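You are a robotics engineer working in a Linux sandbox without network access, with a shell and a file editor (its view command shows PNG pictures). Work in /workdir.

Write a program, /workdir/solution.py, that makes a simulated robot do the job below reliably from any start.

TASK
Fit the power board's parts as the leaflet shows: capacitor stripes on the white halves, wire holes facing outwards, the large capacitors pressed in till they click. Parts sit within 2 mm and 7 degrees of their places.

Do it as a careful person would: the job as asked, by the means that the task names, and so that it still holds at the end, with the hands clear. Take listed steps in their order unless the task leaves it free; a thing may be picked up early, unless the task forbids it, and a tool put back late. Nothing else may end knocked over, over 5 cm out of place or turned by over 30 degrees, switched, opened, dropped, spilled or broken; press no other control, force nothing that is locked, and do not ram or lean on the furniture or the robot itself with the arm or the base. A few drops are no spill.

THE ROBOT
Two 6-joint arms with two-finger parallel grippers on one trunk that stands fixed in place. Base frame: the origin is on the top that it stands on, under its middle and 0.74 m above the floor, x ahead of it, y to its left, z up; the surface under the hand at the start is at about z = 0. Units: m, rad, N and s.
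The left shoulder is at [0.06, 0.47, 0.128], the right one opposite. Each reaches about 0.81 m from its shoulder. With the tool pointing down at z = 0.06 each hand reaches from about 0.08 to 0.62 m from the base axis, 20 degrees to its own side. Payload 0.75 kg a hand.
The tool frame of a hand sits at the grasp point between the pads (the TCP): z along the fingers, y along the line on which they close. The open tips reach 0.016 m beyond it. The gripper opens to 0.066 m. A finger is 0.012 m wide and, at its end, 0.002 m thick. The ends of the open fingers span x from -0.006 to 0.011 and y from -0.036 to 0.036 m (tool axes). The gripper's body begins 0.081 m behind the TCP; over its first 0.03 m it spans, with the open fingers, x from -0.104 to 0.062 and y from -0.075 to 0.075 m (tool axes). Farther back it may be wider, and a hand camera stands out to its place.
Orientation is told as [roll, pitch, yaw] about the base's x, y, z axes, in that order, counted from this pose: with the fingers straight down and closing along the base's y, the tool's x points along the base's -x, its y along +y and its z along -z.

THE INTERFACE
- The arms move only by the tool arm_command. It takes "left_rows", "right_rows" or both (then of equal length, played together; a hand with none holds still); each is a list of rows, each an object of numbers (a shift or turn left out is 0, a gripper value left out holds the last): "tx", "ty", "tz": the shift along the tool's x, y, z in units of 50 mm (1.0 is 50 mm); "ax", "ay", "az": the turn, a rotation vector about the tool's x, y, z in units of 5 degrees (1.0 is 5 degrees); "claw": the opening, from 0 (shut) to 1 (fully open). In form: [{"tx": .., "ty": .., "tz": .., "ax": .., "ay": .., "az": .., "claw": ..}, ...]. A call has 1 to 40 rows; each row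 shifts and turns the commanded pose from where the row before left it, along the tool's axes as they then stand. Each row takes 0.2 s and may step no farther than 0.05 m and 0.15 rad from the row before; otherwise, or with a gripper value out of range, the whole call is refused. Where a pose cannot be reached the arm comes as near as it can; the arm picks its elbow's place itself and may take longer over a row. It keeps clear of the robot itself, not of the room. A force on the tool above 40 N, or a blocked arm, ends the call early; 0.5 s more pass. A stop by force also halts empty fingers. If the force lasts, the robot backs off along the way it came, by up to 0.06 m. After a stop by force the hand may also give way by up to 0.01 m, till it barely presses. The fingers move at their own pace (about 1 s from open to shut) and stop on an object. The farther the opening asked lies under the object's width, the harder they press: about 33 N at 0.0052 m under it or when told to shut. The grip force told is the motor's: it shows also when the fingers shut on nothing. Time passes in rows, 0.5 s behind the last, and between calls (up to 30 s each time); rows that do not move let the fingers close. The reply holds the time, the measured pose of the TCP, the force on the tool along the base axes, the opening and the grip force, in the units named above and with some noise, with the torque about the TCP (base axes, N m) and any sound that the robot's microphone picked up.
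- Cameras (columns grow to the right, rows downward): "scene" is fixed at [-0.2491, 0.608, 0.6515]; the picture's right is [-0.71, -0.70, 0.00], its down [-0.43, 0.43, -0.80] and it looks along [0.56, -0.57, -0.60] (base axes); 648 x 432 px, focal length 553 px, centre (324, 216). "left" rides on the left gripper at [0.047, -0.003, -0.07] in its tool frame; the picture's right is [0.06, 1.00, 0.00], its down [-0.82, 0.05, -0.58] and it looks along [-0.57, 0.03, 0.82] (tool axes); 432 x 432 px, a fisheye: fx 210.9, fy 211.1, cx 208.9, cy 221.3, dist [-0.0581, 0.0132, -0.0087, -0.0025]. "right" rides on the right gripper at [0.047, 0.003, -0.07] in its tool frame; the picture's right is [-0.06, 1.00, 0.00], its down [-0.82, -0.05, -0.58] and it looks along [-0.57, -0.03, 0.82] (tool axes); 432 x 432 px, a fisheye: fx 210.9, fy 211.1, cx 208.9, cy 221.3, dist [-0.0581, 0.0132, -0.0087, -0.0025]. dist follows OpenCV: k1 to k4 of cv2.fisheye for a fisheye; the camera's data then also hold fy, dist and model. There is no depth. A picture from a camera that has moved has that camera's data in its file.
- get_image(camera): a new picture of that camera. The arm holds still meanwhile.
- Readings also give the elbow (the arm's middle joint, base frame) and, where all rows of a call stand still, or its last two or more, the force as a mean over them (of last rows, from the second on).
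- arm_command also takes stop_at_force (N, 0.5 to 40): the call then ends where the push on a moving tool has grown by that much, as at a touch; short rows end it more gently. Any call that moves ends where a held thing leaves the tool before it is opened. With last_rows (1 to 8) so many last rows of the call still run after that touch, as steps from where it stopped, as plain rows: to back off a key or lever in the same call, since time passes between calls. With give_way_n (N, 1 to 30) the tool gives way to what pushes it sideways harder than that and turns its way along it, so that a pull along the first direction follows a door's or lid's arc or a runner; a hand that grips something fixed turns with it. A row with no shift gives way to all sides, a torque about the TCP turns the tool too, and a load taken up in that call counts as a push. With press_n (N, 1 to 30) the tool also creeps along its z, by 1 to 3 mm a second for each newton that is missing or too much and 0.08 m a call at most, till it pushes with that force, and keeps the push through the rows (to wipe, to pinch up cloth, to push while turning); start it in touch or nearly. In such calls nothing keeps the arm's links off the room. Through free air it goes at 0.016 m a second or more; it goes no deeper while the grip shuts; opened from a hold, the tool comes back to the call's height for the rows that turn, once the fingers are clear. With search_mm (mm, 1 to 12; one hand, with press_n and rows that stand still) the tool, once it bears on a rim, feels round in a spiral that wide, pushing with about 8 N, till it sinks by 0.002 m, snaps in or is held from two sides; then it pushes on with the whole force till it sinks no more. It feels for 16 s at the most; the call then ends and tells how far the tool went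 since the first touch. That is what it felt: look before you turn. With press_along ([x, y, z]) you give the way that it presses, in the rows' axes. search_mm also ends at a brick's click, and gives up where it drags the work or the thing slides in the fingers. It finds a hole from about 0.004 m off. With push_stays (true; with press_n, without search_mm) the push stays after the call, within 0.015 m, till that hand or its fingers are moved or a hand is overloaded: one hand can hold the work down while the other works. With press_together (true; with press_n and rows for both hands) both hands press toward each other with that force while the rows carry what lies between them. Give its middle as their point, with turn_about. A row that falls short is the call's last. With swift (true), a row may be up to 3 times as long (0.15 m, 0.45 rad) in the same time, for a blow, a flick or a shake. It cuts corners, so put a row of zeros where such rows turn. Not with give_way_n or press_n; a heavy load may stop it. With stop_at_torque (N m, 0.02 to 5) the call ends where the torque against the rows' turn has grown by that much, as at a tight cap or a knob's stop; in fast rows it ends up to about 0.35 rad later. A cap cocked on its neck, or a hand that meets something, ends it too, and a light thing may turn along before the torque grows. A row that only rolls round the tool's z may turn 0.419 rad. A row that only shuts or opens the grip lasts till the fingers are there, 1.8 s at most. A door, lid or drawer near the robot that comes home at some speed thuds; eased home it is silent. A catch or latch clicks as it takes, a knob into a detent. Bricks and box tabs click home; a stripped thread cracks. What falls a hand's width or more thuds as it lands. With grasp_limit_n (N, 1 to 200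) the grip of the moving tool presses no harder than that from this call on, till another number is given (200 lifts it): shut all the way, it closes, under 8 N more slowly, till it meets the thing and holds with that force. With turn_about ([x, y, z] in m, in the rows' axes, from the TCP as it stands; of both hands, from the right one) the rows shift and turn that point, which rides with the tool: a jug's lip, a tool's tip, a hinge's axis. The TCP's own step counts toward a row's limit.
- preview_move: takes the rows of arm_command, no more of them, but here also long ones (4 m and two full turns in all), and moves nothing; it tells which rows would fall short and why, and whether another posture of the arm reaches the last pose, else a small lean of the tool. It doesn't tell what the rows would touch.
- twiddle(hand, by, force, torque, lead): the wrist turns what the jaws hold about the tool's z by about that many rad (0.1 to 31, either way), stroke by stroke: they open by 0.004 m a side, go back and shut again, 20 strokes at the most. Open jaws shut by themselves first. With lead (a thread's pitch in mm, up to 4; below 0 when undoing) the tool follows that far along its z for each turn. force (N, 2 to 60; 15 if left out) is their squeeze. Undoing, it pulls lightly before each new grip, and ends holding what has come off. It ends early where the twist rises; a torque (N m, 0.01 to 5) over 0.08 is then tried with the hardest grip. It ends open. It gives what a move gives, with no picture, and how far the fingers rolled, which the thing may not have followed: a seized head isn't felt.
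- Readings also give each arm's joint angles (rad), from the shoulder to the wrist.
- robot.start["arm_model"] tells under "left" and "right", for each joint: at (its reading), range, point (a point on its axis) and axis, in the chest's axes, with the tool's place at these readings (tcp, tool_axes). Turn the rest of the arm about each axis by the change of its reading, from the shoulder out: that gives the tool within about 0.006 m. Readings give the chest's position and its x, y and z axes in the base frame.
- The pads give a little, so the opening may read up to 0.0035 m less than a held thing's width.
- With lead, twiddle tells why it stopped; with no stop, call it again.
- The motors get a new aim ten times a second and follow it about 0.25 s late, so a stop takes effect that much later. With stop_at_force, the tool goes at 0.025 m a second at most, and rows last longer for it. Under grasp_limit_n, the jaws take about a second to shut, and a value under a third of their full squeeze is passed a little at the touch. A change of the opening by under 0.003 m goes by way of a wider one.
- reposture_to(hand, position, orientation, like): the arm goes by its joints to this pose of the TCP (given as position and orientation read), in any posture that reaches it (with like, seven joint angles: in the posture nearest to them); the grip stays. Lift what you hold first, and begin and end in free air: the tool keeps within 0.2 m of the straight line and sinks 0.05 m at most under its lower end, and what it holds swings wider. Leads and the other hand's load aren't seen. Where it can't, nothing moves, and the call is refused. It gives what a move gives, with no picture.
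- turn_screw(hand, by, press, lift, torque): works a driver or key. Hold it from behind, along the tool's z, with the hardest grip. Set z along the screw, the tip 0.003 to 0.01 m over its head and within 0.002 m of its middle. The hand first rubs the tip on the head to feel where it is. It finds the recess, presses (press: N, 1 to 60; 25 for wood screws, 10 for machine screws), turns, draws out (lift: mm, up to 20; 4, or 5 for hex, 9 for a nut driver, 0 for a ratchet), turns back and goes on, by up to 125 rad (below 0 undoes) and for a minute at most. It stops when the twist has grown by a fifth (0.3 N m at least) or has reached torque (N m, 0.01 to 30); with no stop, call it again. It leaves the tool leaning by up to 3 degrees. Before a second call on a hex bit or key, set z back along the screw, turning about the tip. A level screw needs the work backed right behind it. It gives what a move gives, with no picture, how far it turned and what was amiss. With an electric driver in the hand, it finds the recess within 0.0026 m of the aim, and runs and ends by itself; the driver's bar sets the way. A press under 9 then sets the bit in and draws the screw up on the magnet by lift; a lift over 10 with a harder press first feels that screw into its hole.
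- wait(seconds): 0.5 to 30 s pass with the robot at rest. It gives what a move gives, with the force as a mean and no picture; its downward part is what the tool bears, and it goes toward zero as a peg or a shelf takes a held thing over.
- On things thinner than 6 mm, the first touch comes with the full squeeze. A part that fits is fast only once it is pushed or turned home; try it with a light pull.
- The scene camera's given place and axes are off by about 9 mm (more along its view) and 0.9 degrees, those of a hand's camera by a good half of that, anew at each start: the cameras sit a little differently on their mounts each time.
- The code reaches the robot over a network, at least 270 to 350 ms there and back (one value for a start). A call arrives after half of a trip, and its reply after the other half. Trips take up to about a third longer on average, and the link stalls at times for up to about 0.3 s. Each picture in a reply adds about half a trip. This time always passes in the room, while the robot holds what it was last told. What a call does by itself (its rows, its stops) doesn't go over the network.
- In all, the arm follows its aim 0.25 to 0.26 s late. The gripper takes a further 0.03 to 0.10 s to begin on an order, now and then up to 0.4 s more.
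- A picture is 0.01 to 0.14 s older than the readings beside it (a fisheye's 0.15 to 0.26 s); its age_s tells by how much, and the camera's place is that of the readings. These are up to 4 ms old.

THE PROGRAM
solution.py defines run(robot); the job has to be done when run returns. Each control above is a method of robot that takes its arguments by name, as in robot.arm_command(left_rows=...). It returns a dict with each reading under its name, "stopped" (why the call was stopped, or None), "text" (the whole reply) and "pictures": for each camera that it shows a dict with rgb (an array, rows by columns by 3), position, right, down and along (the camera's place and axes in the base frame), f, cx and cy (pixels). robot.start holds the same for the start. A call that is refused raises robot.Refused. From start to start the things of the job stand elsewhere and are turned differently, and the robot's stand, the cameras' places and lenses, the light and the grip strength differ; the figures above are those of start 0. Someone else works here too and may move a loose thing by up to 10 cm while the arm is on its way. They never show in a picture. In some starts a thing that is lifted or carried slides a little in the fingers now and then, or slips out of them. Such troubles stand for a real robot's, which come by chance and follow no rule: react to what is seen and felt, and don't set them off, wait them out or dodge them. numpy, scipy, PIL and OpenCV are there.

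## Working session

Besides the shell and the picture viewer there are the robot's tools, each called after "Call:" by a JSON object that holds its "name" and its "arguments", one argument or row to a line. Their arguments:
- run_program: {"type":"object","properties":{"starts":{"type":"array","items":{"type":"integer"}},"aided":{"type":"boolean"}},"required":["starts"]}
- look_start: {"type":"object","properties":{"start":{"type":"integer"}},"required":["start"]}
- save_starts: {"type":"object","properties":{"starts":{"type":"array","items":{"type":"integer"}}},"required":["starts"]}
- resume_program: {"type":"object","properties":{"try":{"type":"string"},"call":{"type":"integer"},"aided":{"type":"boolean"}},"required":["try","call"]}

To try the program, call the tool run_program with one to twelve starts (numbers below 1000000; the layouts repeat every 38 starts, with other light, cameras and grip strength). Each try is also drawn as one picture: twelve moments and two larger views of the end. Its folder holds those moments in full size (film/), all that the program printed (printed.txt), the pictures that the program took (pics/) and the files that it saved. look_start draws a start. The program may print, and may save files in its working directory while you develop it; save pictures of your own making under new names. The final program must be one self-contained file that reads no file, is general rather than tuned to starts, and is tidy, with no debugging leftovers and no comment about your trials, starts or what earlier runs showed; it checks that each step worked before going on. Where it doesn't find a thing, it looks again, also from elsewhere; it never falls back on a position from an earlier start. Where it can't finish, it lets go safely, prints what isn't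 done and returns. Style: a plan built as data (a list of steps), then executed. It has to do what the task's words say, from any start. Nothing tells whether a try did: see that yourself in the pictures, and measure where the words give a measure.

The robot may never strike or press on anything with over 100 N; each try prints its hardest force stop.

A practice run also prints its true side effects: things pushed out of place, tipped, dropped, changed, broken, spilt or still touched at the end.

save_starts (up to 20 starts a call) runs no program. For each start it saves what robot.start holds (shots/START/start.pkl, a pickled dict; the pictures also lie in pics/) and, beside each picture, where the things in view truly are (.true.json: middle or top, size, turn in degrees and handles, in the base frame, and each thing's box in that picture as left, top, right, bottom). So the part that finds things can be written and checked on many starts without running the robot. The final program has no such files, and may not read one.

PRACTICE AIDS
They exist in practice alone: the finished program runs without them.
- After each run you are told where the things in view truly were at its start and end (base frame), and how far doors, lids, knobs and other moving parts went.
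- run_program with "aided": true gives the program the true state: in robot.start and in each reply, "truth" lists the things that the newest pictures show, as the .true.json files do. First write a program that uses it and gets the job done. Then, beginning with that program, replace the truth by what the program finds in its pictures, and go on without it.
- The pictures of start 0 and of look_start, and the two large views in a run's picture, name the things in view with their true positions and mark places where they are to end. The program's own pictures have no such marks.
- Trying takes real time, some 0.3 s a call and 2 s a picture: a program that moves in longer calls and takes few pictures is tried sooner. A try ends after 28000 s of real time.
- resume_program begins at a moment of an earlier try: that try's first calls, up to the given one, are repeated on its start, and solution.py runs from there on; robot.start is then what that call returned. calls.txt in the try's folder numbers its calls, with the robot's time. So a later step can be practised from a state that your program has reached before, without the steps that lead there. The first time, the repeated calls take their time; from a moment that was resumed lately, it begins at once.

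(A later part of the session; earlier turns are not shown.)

```bash
cd /workdir; ls src dev runs; wc -l src/*.py dev/*.py
```

```text
dev:
base.py
cam.py
dry.py
e1.py
e2.py
e3.py
e4.py
e5.py
e6.py
e7.py
kin.py
lib.py
pre.py
rec.py
t.py
t1.py
t2.py
t3.py
t4.py
t5.py
t6.py
t7.py
t8.py
t9.py
u1.py
u2.py
u3.py
xh.py

runs:
003_start5
004_start0
005_start0
006_start0
007_start0
008_start0
008_start10
008_start9
009_start0
009_start9
010_start0
010_start9
011_start0
012_start0
012_start4
012_start5
012_start6

src:
10_geometry.py
15_solids.py
20_view.py
30_kinematics.py
35_arm.py
37_travel.py
40_board.py
   97 src/10_geometry.py
   81 src/15_solids.py
   59 src/20_view.py
  121 src/30_kinematics.py
  137 src/35_arm.py
   50 src/37_travel.py
  183 src/40_board.py
   48 dev/base.py
   26 dev/cam.py
   12 dev/dry.py
   21 dev/e1.py
   37 dev/e2.py
   45 dev/e3.py
   38 dev/e4.py
   86 dev/e5.py
   50 dev/e6.py
   49 dev/e7.py
   28 dev/kin.py
   41 dev/lib.py
   23 dev/pre.py
   15 dev/rec.py
    5 dev/t.py
   15 dev/t1.py
   13 dev/t2.py
   10 dev/t3.py
   46 dev/t4.py
   27 dev/t5.py
   42 dev/t6.py
   25 dev/t7.py
    7 dev/t8.py
   13 dev/t9.py
    7 dev/u1.py
    5 dev/u2.py
   19 dev/u3.py
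   47 dev/xh.py
 1528 total
```

```bash
cd /workdir; cat src/10_geometry.py src/15_solids.py src/20_view.py src/30_kinematics.py
```

```text
import itertools
import time
from dataclasses import dataclass, field
from functools import cached_property, lru_cache

import cv2
import numpy as np
from scipy.optimize import least_squares
from scipy.spatial import cKDTree

MM = 1e-3
DEG = np.pi / 180
UP = np.array([0.0, 0.0, 1.0])


# ---------------------------------------------------------------- geometry

def rx(a):
    c, s = np.cos(a), np.sin(a)
    return np.array([[1, 0, 0], [0, c, -s], [0, s, c]])


def ry(a):
    c, s = np.cos(a), np.sin(a)
    return np.array([[c, 0, s], [0, 1, 0], [-s, 0, c]])


def rz(a):
    c, s = np.cos(a), np.sin(a)
    return np.array([[c, -s, 0], [s, c, 0], [0, 0, 1]])


def turn(vector):
    """The rotation matrix of a rotation vector."""
    return cv2.Rodrigues(np.array(vector, float))[0]


def rotvec(R):
    """The rotation vector of a rotation matrix."""
    v = np.array([R[2, 1] - R[1, 2], R[0, 2] - R[2, 0], R[1, 0] - R[0, 1]]) / 2
    s, c = np.linalg.norm(v), (np.trace(R) - 1) / 2
    if s > 1e-6:
        return v * (np.arctan2(s, c) / s)
    return v if c > 0 else cv2.Rodrigues(np.array(R, float))[0].ravel()


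def pose(R=None, p=(0, 0, 0)):
    M = np.eye(4)
    if R is not None:
        M[:3, :3] = R
    M[:3, 3] = p
    return M


def shift(x=0.0, y=0.0, z=0.0):
    return pose(None, (x, y, z))


def inverse(M):
    return pose(M[:3, :3].T, -M[:3, :3].T @ M[:3, 3])


def from_twist(x):
    """The pose of six numbers: a rotation vector and a shift."""
    return pose(turn(x[:3]), x[3:6])


def to_twist(M):
    return np.concatenate([rotvec(M[:3, :3]), M[:3, 3]])


def moved(M, points):
    return np.asarray(points) @ M[:3, :3].T + M[:3, 3]


def unit(v):
    return v / np.maximum(np.linalg.norm(v, axis=-1, keepdims=True), 1e-12)


def blend(A, B, t):
    """The pose at the share t of the straight way from A to B."""
    R = A[:3, :3] @ turn(t * rotvec(A[:3, :3].T @ B[:3, :3]))
    return pose(R, A[:3, 3] * (1 - t) + B[:3, 3] * t)


def apart(A, B):
    """Distance and angle between two poses."""
    return np.linalg.norm(A[:3, 3] - B[:3, 3]), np.linalg.norm(rotvec(A[:3, :3].T @ B[:3, :3]))


DOWN = np.diag([-1.0, 1.0, -1.0])


def pointing(yaw=0.0, pitch=0.0, roll=0.0):
    """A tool orientation, counted from the fingers pointing straight down."""
    return rz(yaw) @ ry(pitch) @ rx(roll) @ DOWN


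# ---------------------------------------------------------------- solids

class Solids:
    """Convex bodies, each given by its corners and its faces' outward normals."""

    FAR = 0.06

    def __init__(self, corners=np.zeros((0, 16, 3)), normals=np.zeros((0, 10, 3))):
        self.corners, self.normals = corners, normals

    def __add__(self, other):
        return Solids(np.concatenate([self.corners, other.corners]), np.concatenate([self.normals, other.normals]))

    def __getitem__(self, index):
        return Solids(self.corners[index], self.normals[index])

    def at(self, M):
        return Solids(moved(M, self.corners), self.normals @ M[:3, :3].T)

    @cached_property
    def bounds(self):
        return self.corners.min(1), self.corners.max(1)

    @cached_property
    def offsets(self):
        return (self.normals @ self.corners.transpose(0, 2, 1)).max(2)

    def gap(self, other):
        """The least room between these bodies and those, never overrated; below 0 they overlap."""
        (low, high), (other_low, other_high) = self.bounds, other.bounds
        room = np.maximum(low[:, None] - other_high, other_low - high[:, None]).max(2)
        i, j = np.nonzero(room < self.FAR)
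        if not len(i):
            return self.FAR
        room = room[i, j]
        for a, m, b, n in ((self, i, other, j), (other, j, self, i)):
            beyond = (a.normals[m] @ b.corners[n].transpose(0, 2, 1)).min(2) - a.offsets[m]
            room = np.maximum(room, beyond.max(1))
        return min(room.min(), self.FAR)

    def first_hit(self, eye, directions):
        """How far rays from the eye go till they meet a body."""
        slope = np.einsum("nfk,rk->rnf", self.normals, directions)
        ahead = (self.offsets - self.normals @ eye) / np.where(abs(slope) < 1e-9, 1e-9, slope)
        enter = np.where(slope <= -1e-9, ahead, 0).max(2)
        leave = np.where(slope > -1e-9, ahead, np.inf).min(2)
        return np.where(enter < leave, enter, np.inf).min(1, initial=np.inf)


def prism(bottom, top):
    """The body between two polygons of four or eight corners (mm)."""
    bottom, top = np.array(bottom) * MM, np.array(top) * MM
    corners = np.vstack([bottom, top])
    sides = np.cross(np.roll(top, 1, 0) - bottom, np.roll(bottom, 1, 0) - top)
    ends = [np.cross(p[len(p) // 2] - p[0], p[-1] - p[1]) for p in (bottom, top)]
    normals = unit(np.vstack([sides, *ends]))
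    on_faces = np.vstack([(bottom + top) / 2, bottom.mean(0), top.mean(0)])
    normals *= np.sign(((on_faces - corners.mean(0)) * normals).sum(1))[:, None]
    return Solids(np.resize(corners, (1, 16, 3)), np.resize(normals, (1, 10, 3)))


def rectangle(x, y, z):
    return [(x[0], y[0], z), (x[1], y[0], z), (x[1], y[1], z), (x[0], y[1], z)]


def box(x, y, z):
    """A box from its spans in mm."""
    return prism(rectangle(x, y, z[0]), rectangle(x, y, z[1]))


def column(radius, z):
    """An eight-sided body round a cylinder on the z axis (mm)."""
    angles = (np.arange(8) + 0.5) * np.pi / 4
    ring = np.c_[np.cos(angles), np.sin(angles), 0 * angles] * radius * 1.05
    return prism(ring + UP * z[0], ring + UP * z[1])


def together(solids):
    return sum(solids, Solids())


# ---------------------------------------------------------------- pictures

class View:
    """A picture with its lens and its camera's pose."""

    WIDEST = 1.35

    def __init__(self, data):
        self.rgb = np.asarray(data["rgb"], np.uint8)
        self.focal = np.array([data["f"], data.get("fy", data["f"])])
        self.centre = np.array([data["cx"], data["cy"]])
        self.dist = np.array(data["dist"]) if data.get("model") == "fisheye" else None
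        u, _, v = np.linalg.svd(np.array([data["right"], data["down"], data["along"]]).T)
        self.told = pose(u @ v, data["position"])
        self.pose = self.told
        self.arm = None
        self.joints = None

    def _bent(self, t):
        u, k = t * t, self.dist
        return t * (1 + u * (k[0] + u * (k[1] + u * (k[2] + u * k[3]))))

    def pixels(self, points, camera=None):
        camera = self.pose if camera is None else camera
        X = (points - camera[:3, 3]) @ camera[:3, :3]
        if self.dist is None:
            return X[..., :2] / np.maximum(X[..., 2:], 1e-6) * self.focal + self.centre
        r = np.maximum(np.hypot(X[..., 0], X[..., 1]), 1e-12)
        bent = self._bent(np.minimum(np.arctan2(r, X[..., 2]), self.WIDEST))
        return X[..., :2] * (bent / r)[..., None] * self.focal + self.centre

    def rays(self, uv, camera=None):
        camera = self.pose if camera is None else camera
        m = (np.asarray(uv, float) - self.centre) / self.focal
        r = np.maximum(np.hypot(m[..., 0], m[..., 1]), 1e-12)
        if self.dist is None:
            t = np.arctan(r)
        else:
            table = np.linspace(0, self.WIDEST, 400)
            t = np.interp(r, self._bent(table), table)
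        local = np.concatenate([m * (np.sin(t) / r)[..., None], np.cos(t)[..., None]], -1)
        return local @ camera[:3, :3].T

    def on_level(self, uv, height):
        """Where these pixels' rays meet a level plane."""
        d, eye = self.rays(uv), self.pose[:3, 3]
        return eye + d * ((height - eye[2]) / np.minimum(d[..., 2], -1e-3))[..., None]


def sample(image, uv):
    """The image's values at an array of pixel places."""
    flat = np.asarray(uv, np.float32).reshape(-1, 2)
    n = len(flat)
    grid = np.zeros((max(1, -(-n // 1024)) * 1024, 2), np.float32)
    grid[:n] = flat
    values = cv2.remap(image, grid.reshape(-1, 1024, 2), None, cv2.INTER_LINEAR)
    return values.reshape((-1,) + image.shape[2:])[:n].reshape(uv.shape[:-1] + image.shape[2:])


# ---------------------------------------------------------------- kinematics

SIDE = {"left": 1.0, "right": -1.0}
ELBOW_OFFSET, UPPER_ARM, FOREARM, HAND = 0.05955, 0.3, 0.3, 0.19974
JOINT_LOW = np.array([-3.054, -1.815, 0.035, -3.054, -1.833, -3.054])
JOINT_HIGH = np.array([3.054, 1.222, 3.107, 3.054, 2.199, 3.054])
EASY_LOW = np.array([-1.5, -1.2, 0.42, -2.6, 0.25, -2.96])
EASY_HIGH = np.array([2.2, 1.17, 3.0, 2.6, 2.13, 2.96])

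# A finger's cross sections from its tip back: z, span in x and span in y from its pad (mm).
FINGER = [(16, (0, 10), (0, 2)), (0, (-6, 12), (0.5, 7.5)), (-35, (-22, 17), (2, 20)),
          (-52, (-30, 30), (3, 25)), (-80, (-27, 27), (3, 25))]
PALM = (box((-34, 34), (-75, 75), (-112, -77)) + box((30, 62), (-15, 15), (-118, -64))
        + box((-112, -30), (-24, 24), (-142, -86)) + column(42, (-225, -110)))
FOREARM_BODY = column(36, (-35, 310))
UPPER_ARM_BODY = box((-30, 30), (-35, 35), (0, 270)) + box((-30, 100), (-48, 48), (255, 335))
BASE_BODY = column(100, (-128, -112)) + column(68, (-112, 30)) + box((-200, -60), (-50, 50), (-128, -80))
FINGER_BODY = together(prism(rectangle(x0, y0, z0), rectangle(x1, y1, z1))
                       for (z0, x0, y0), (z1, x1, y1) in zip(FINGER, FINGER[1:]))
PAD = np.array([0.004, 0.0, 0.009])


@lru_cache(maxsize=256)
def fingers(opening):
    one = FINGER_BODY.at(shift(y=opening / 2))
    return one + one.at(np.diag([1.0, -1, 1, 1]))


@lru_cache(maxsize=256)
def hand(opening):
    return fingers(opening) + PALM


class Kinematics:
    """One arm's joints and tool, as its motors tell them and as they truly lie."""

    SPREAD = np.repeat([0.02, 0.003, 0.04, 0.04, 0.012, 0.005, 0.004], 3)

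    def __init__(self, side, start):
        self.side, self.sign = side, -SIDE[side]
        model = start["arm_model"][side]
        chest = np.array(start["chest position"])
        self.shoulder = chest + model["point"][1]
        self.base = BASE_BODY.at(shift(*self.shoulder))
        tool = self.nominal(np.array(model["at"])[[0, 1, 3, 4, 5, 6]])
        self.told_mount = inverse(tool) @ View(start["pictures"][side]).told
        self.set_errors(np.zeros(len(self.SPREAD)))

    def set_errors(self, x):
        """Takes the errors of the stand (6), the joints (6), the camera's mount (6) and sag (3)."""
        self.errors = x
        self.stand = shift(*self.shoulder) @ from_twist(x[:6]) @ shift(*-self.shoulder)
        self.mount = self.told_mount @ from_twist(x[12:18])

    def chain(self, q):
        """The nominal poses of the tool, the forearm and the upper arm."""
        upper = rz(self.sign * q[0]) @ ry(q[1])
        elbow = self.shoulder + upper @ [ELBOW_OFFSET, 0, UPPER_ARM]
        fore = upper @ ry(q[2])
        wrist = elbow + fore[:, 2] * FOREARM
        R = fore @ rz(self.sign * q[3]) @ ry(q[4]) @ rz(self.sign * q[5])
        return pose(R, wrist + R[:, 2] * HAND), pose(fore, elbow), pose(upper, self.shoulder)

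    def nominal(self, q):
        return self.chain(q)[0]

    def nominal_joints(self, tool):
        """The joints for a nominal tool pose, or None beyond the arm's length."""
        w = tool[:3, 3] - tool[:3, 2] * HAND - self.shoulder
        upper, bend = np.hypot(ELBOW_OFFSET, UPPER_ARM), np.arctan2(ELBOW_OFFSET, UPPER_ARM)
        c = (w @ w - upper ** 2 - FOREARM ** 2) / (2 * upper * FOREARM)
        if abs(c) > 1:
            return None
        waist, elbow = np.arctan2(w[1], w[0]), np.arccos(c)
        lift = np.arctan2(np.hypot(w[0], w[1]), w[2])
        lift -= np.arctan2(FOREARM * np.sin(elbow), upper + FOREARM * c)
        X = (rz(waist) @ ry(lift + elbow)).T @ tool[:3, :3]
        return np.array([self.sign * waist, lift - bend, elbow + bend,
                         self.sign * np.arctan2(X[1, 2], X[0, 2]),
                         np.arccos(np.clip(X[2, 2], -1, 1)),
                         self.sign * np.arctan2(X[2, 1], -X[2, 0])])

    @staticmethod
    def load(q):
        """The moments of the arm's weight on the shoulder, the elbow and the wrist, roughly."""
        fore = q[1] + q[2]
        wrist = np.sin(fore) * np.cos(q[4]) + np.cos(fore) * np.sin(q[4]) * np.cos(q[3])
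        return np.array([np.sin(q[1] + 0.2) + 0.6 * np.sin(fore), np.sin(fore), wrist])

    def joint_errors(self, q):
        """How far the links lie from the motors' angles."""
        errors = self.errors[6:12].copy()
        errors[[1, 2, 4]] += self.errors[18:21] * self.load(q)
        return errors

    def tool(self, q):
        return self.stand @ self.nominal(q + self.joint_errors(q))

    def camera(self, q):
        return self.tool(q) @ self.mount

    def joints(self, tool):
        """The motors' angles that bring the tool truly to this pose, or None."""
        q = self.nominal_joints(inverse(self.stand) @ tool)
        if q is None:
            return None
        q = q - self.joint_errors(q - self.errors[6:12])
        q[5] = (q[5] + np.pi) % (2 * np.pi) - np.pi
        return q

    def reach(self, tool):
        """Like joints, but only well within the joints' ranges and clear of straight postures."""
        q = self.joints(tool)
        return q if q is not None and np.all(q > EASY_LOW) and np.all(q < EASY_HIGH) else None

    def bodies(self, q, carried):
        """What the tool carries, with the forearm, and apart from them the upper arm."""
        tool, fore, upper = (self.stand @ M for M in self.chain(q + self.joint_errors(q)))
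        return carried.at(tool) + FOREARM_BODY.at(fore), UPPER_ARM_BODY.at(upper)
```

```bash
cd /workdir; cat src/35_arm.py src/37_travel.py
```

```text
# ---------------------------------------------------------------- motion

FULL_OPENING = 0.066
ROW_SHIFT, ROW_TURN = 0.048, 0.145
STILL = {"tx": 0.0}


class Arm(Kinematics):
    """Drives one arm. The aims lead the motors by as much as friction and weight hold them back."""

    FRICTION = np.array([0.002, 0.012, 0.008, 0.0035, 0.003, 0.003])
    SCATTER = np.array([0.0017, 0.003, 0.003, 0.0025, 0.0025, 0.0025])
    SAG = np.array([0.010, 0.0, 0.0])

    def __init__(self, side, robot):
        super().__init__(side, robot.start)
        self.robot = robot
        self.bias = np.zeros(6)
        self.read(robot.start)
        self.take_aim()

    def read(self, reply):
        roll, pitch, yaw = reply[self.side + "_orientation"]
        self.at = self.nominal_joints(pose(pointing(yaw, pitch, roll), reply[self.side + "_position"]))
        self.opening = reply[self.side + "_grip_width"]
        self.reply = reply

    def take_aim(self):
        """Sets the aim to where the arm is, so that later rows count from a known pose."""
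        told = {key: self.reply[f"{self.side}_{key}"] for key in ("position", "orientation")}
        self.aim = self.at.copy()
        self.read(self.robot.reposture_to(hand=self.side, like=self.reply[self.side + "_joint angles"], **told))

    def here(self):
        return self.tool(self.at)

    def look(self):
        view = View(self.robot.get_image(camera=self.side)["pictures"][self.side])
        self.at = self.nominal_joints(view.told @ inverse(self.told_mount))
        view.arm, view.joints, view.opening = self, self.at, self.opening
        view.pose = self.camera(self.at)
        return view

    def rows(self, aims):
        """The rows that take the aim through these joint angles."""
        rows, before = [], self.nominal(self.aim)
        for q in aims:
            goal = self.nominal(q)
            distance, angle = apart(before, goal)
            count = int(max(distance / ROW_SHIFT, angle / ROW_TURN)) + 1
            for after in [blend(before, goal, (i + 1) / count) for i in range(count)]:
                step = to_twist(inverse(before) @ after) / np.repeat([5 * DEG, 0.05], 3)
                rows.append(dict(zip(("ax", "ay", "az", "tx", "ty", "tz"), step.tolist())))
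                before = after
            self.aim = q
        return rows

    def send(self, rows, **options):
        for i in range(0, len(rows), 40):
            self.read(self.robot.arm_command(**{self.side + "_rows": rows[i:i + 40]}, **options))
            reply = self.reply
            if reply["stopped"] or "press_n" in options:
                self.take_aim()
                break
        return reply

    def follow(self, path, opening=None, rest=0, free=True, **options):
        """Moves the motors along a path of joint angles. A joint that is not to move keeps its aim."""
        aims, aim, before, asked = [], self.aim, self.at, np.zeros(6, bool)
        for q in path:
            moving = abs(q - before) > 0.0005
            lead = self.bias + self.FRICTION * np.sign(q - before)
            lead[[1, 2, 4]] -= self.SAG * self.load(q)
            aim, before = np.where(moving, q + lead, aim), np.where(moving, q, before)
            aims.append(aim)
            asked |= moving
        rows = self.rows(aims) + [STILL] * rest
        if opening is not None:
            rows[0]["claw"] = min(opening / FULL_OPENING, 1.0)
        reply = self.send(rows, **options)
        if free and not reply["stopped"]:
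            self.bias = np.clip(self.bias + 0.5 * asked * (before - self.at), -0.025, 0.025)
        return reply

    def grip(self, opening, **options):
        return self.send([{"claw": min(opening / FULL_OPENING, 1.0)}], **options)

    def correction(self, goal, tip, tolerance, loose=()):
        """The miss of a frame that rides on the tool, in tolerances, and the joint steps that mend it best.

        Every joint that moves adds scatter, so as few move as need be. Loose joints are left to a later move.
        """
        def miss(q):
            now = self.tool(q) @ tip
            return np.r_[rotvec(goal[:3, :3] @ now[:3, :3].T), goal[:3, 3] - now[:3, 3]] / tolerance

        error = miss(self.at)
        J = np.stack([(error - miss(self.at + d)) / 1e-5 for d in np.eye(6) * 1e-5], 1)
        options = []
        for chosen in itertools.product((False, True), repeat=6):
            used = np.array(chosen)
            if used[list(loose)].all():
                step = np.zeros(6)
                step[used] = np.linalg.lstsq(J[:, used], error, rcond=None)[0]
                left = np.linalg.norm(error - J @ step)
                step[list(loose)], used[list(loose)] = 0, False
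                options.append((np.hypot(left, np.linalg.norm((J * self.SCATTER)[:, used])), step))
        return options[0][0], min(options[1:], key=lambda option: option[0])[1]

    def settle(self, goal, tolerance, tip=np.eye(4), loose=(), tries=5):
        """Brings the tool, or a frame that rides on it, to a pose near by. Tells whether it got there."""
        for _ in range(tries):
            miss, step = self.correction(goal, tip, tolerance, loose)
            if miss < 1:
                return True
            self.follow([self.at + step], rest=1)
        return self.correction(goal, tip, tolerance, loose)[0] < 1

    def joint_line(self, start, goal, pace=0.88):
        """Joint angles from start to goal, a row apart."""
        tools = [self.nominal(start + (goal - start) * t) for t in np.linspace(0, 1, 9)]
        steps = np.array([apart(a, b) for a, b in zip(tools, tools[1:])]) / [ROW_SHIFT, ROW_TURN]
        count = int(8 * steps.max() / pace) + 1
        return [start + (goal - start) * (i + 1) / count for i in range(count)]

    def straight_line(self, start, goal, step=0.02):
        """Joint angles that carry the tool straight from one pose to another."""
        distance, angle = apart(start, goal)
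        count = int(max(distance / step, angle / 0.12)) + 1
        return [self.joints(blend(start, goal, (i + 1) / count)) for i in range(count)]


def within(degrees, sideways, height):
    """A tolerance for Arm.settle, from degrees and millimetres."""
    return np.array([degrees * DEG] * 3 + [sideways * MM] * 2 + [height * MM])


# ---------------------------------------------------------------- ways through the room

TABLE = box((-1500, 1500), (-1500, 1500), (-300, 0))
POST = column(52, (0, 85)) + prism(rectangle((-30, 30), (-30, 30), 60), rectangle((-190, -110), (-40, 40), 560))
ROOMY = 0.02


def clearance(arm, q, carried, obstacles):
    """The room that an arm in this posture has to the obstacles and to itself."""
    front, upper = arm.bodies(q, carried)
    return min(front.gap(obstacles), front[:-1].gap(upper + arm.base))


def is_clear(arm, stops, carried, obstacles):
    """Whether the way through these postures keeps its distance, which may shrink towards its ends."""
    way = [stops[0]] + [q for a, b in zip(stops, stops[1:]) for q in arm.joint_line(a, b, 0.4)]
    first, last = (clearance(arm, q, carried, obstacles) - MM for q in (way[0], way[-1]))
    order = np.random.default_rng(0).permutation(len(way))
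    return all(clearance(arm, way[i], carried, obstacles)
               > min(ROOMY, first + 0.003 * i, last + 0.003 * (len(way) - 1 - i)) for i in order)


def ways_out(arm, q):
    """Postures that lie above or behind a posture."""
    tool = arm.tool(q)
    poses = [shift(z=up) @ tool for up in (0.04, 0.09, 0.16)] + [tool @ shift(z=-back) for back in (0.05, 0.12)]
    raised = [q - [0, lift, 0, 0, 0, 0] for lift in (0.15, 0.35) if q[1] - lift > EASY_LOW[1]]
    return [p for p in map(arm.reach, poses) if p is not None] + raised


def find_way(arm, goal, carried, obstacles):
    """A clear way from the arm's posture to another, as postures a row apart, or None."""
    def length(stops):
        return sum(np.linalg.norm((b - a) * [2, 2, 1.5, 0.8, 1, 0.8]) + 0.03 for a, b in zip(stops, stops[1:]))

    outs = [[]] + [[q] for q in ways_out(arm, arm.at)]
    ins = [[]] + [[q] for q in ways_out(arm, goal)]
    options = sorted(([arm.at, *a, *b, goal] for a in outs for b in ins), key=length)
    rng = np.random.default_rng(0)
    detours = []
    for stops in options * 4:
        middle = (arm.at + goal) / 2 + rng.normal(size=6) * [0.3, 0.25, 0.25, 0.3, 0.3, 0.8] - [0, 0.3, 0, 0, 0, 0]
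        half = len(stops) // 2
        detours.append([*stops[:half], np.clip(middle, EASY_LOW, EASY_HIGH), *stops[half:]])
    for stops in options + sorted(detours, key=length):
        if is_clear(arm, stops, carried, obstacles):
            return [q for a, b in zip(stops, stops[1:]) for q in arm.joint_line(a, b)]
    return None
```

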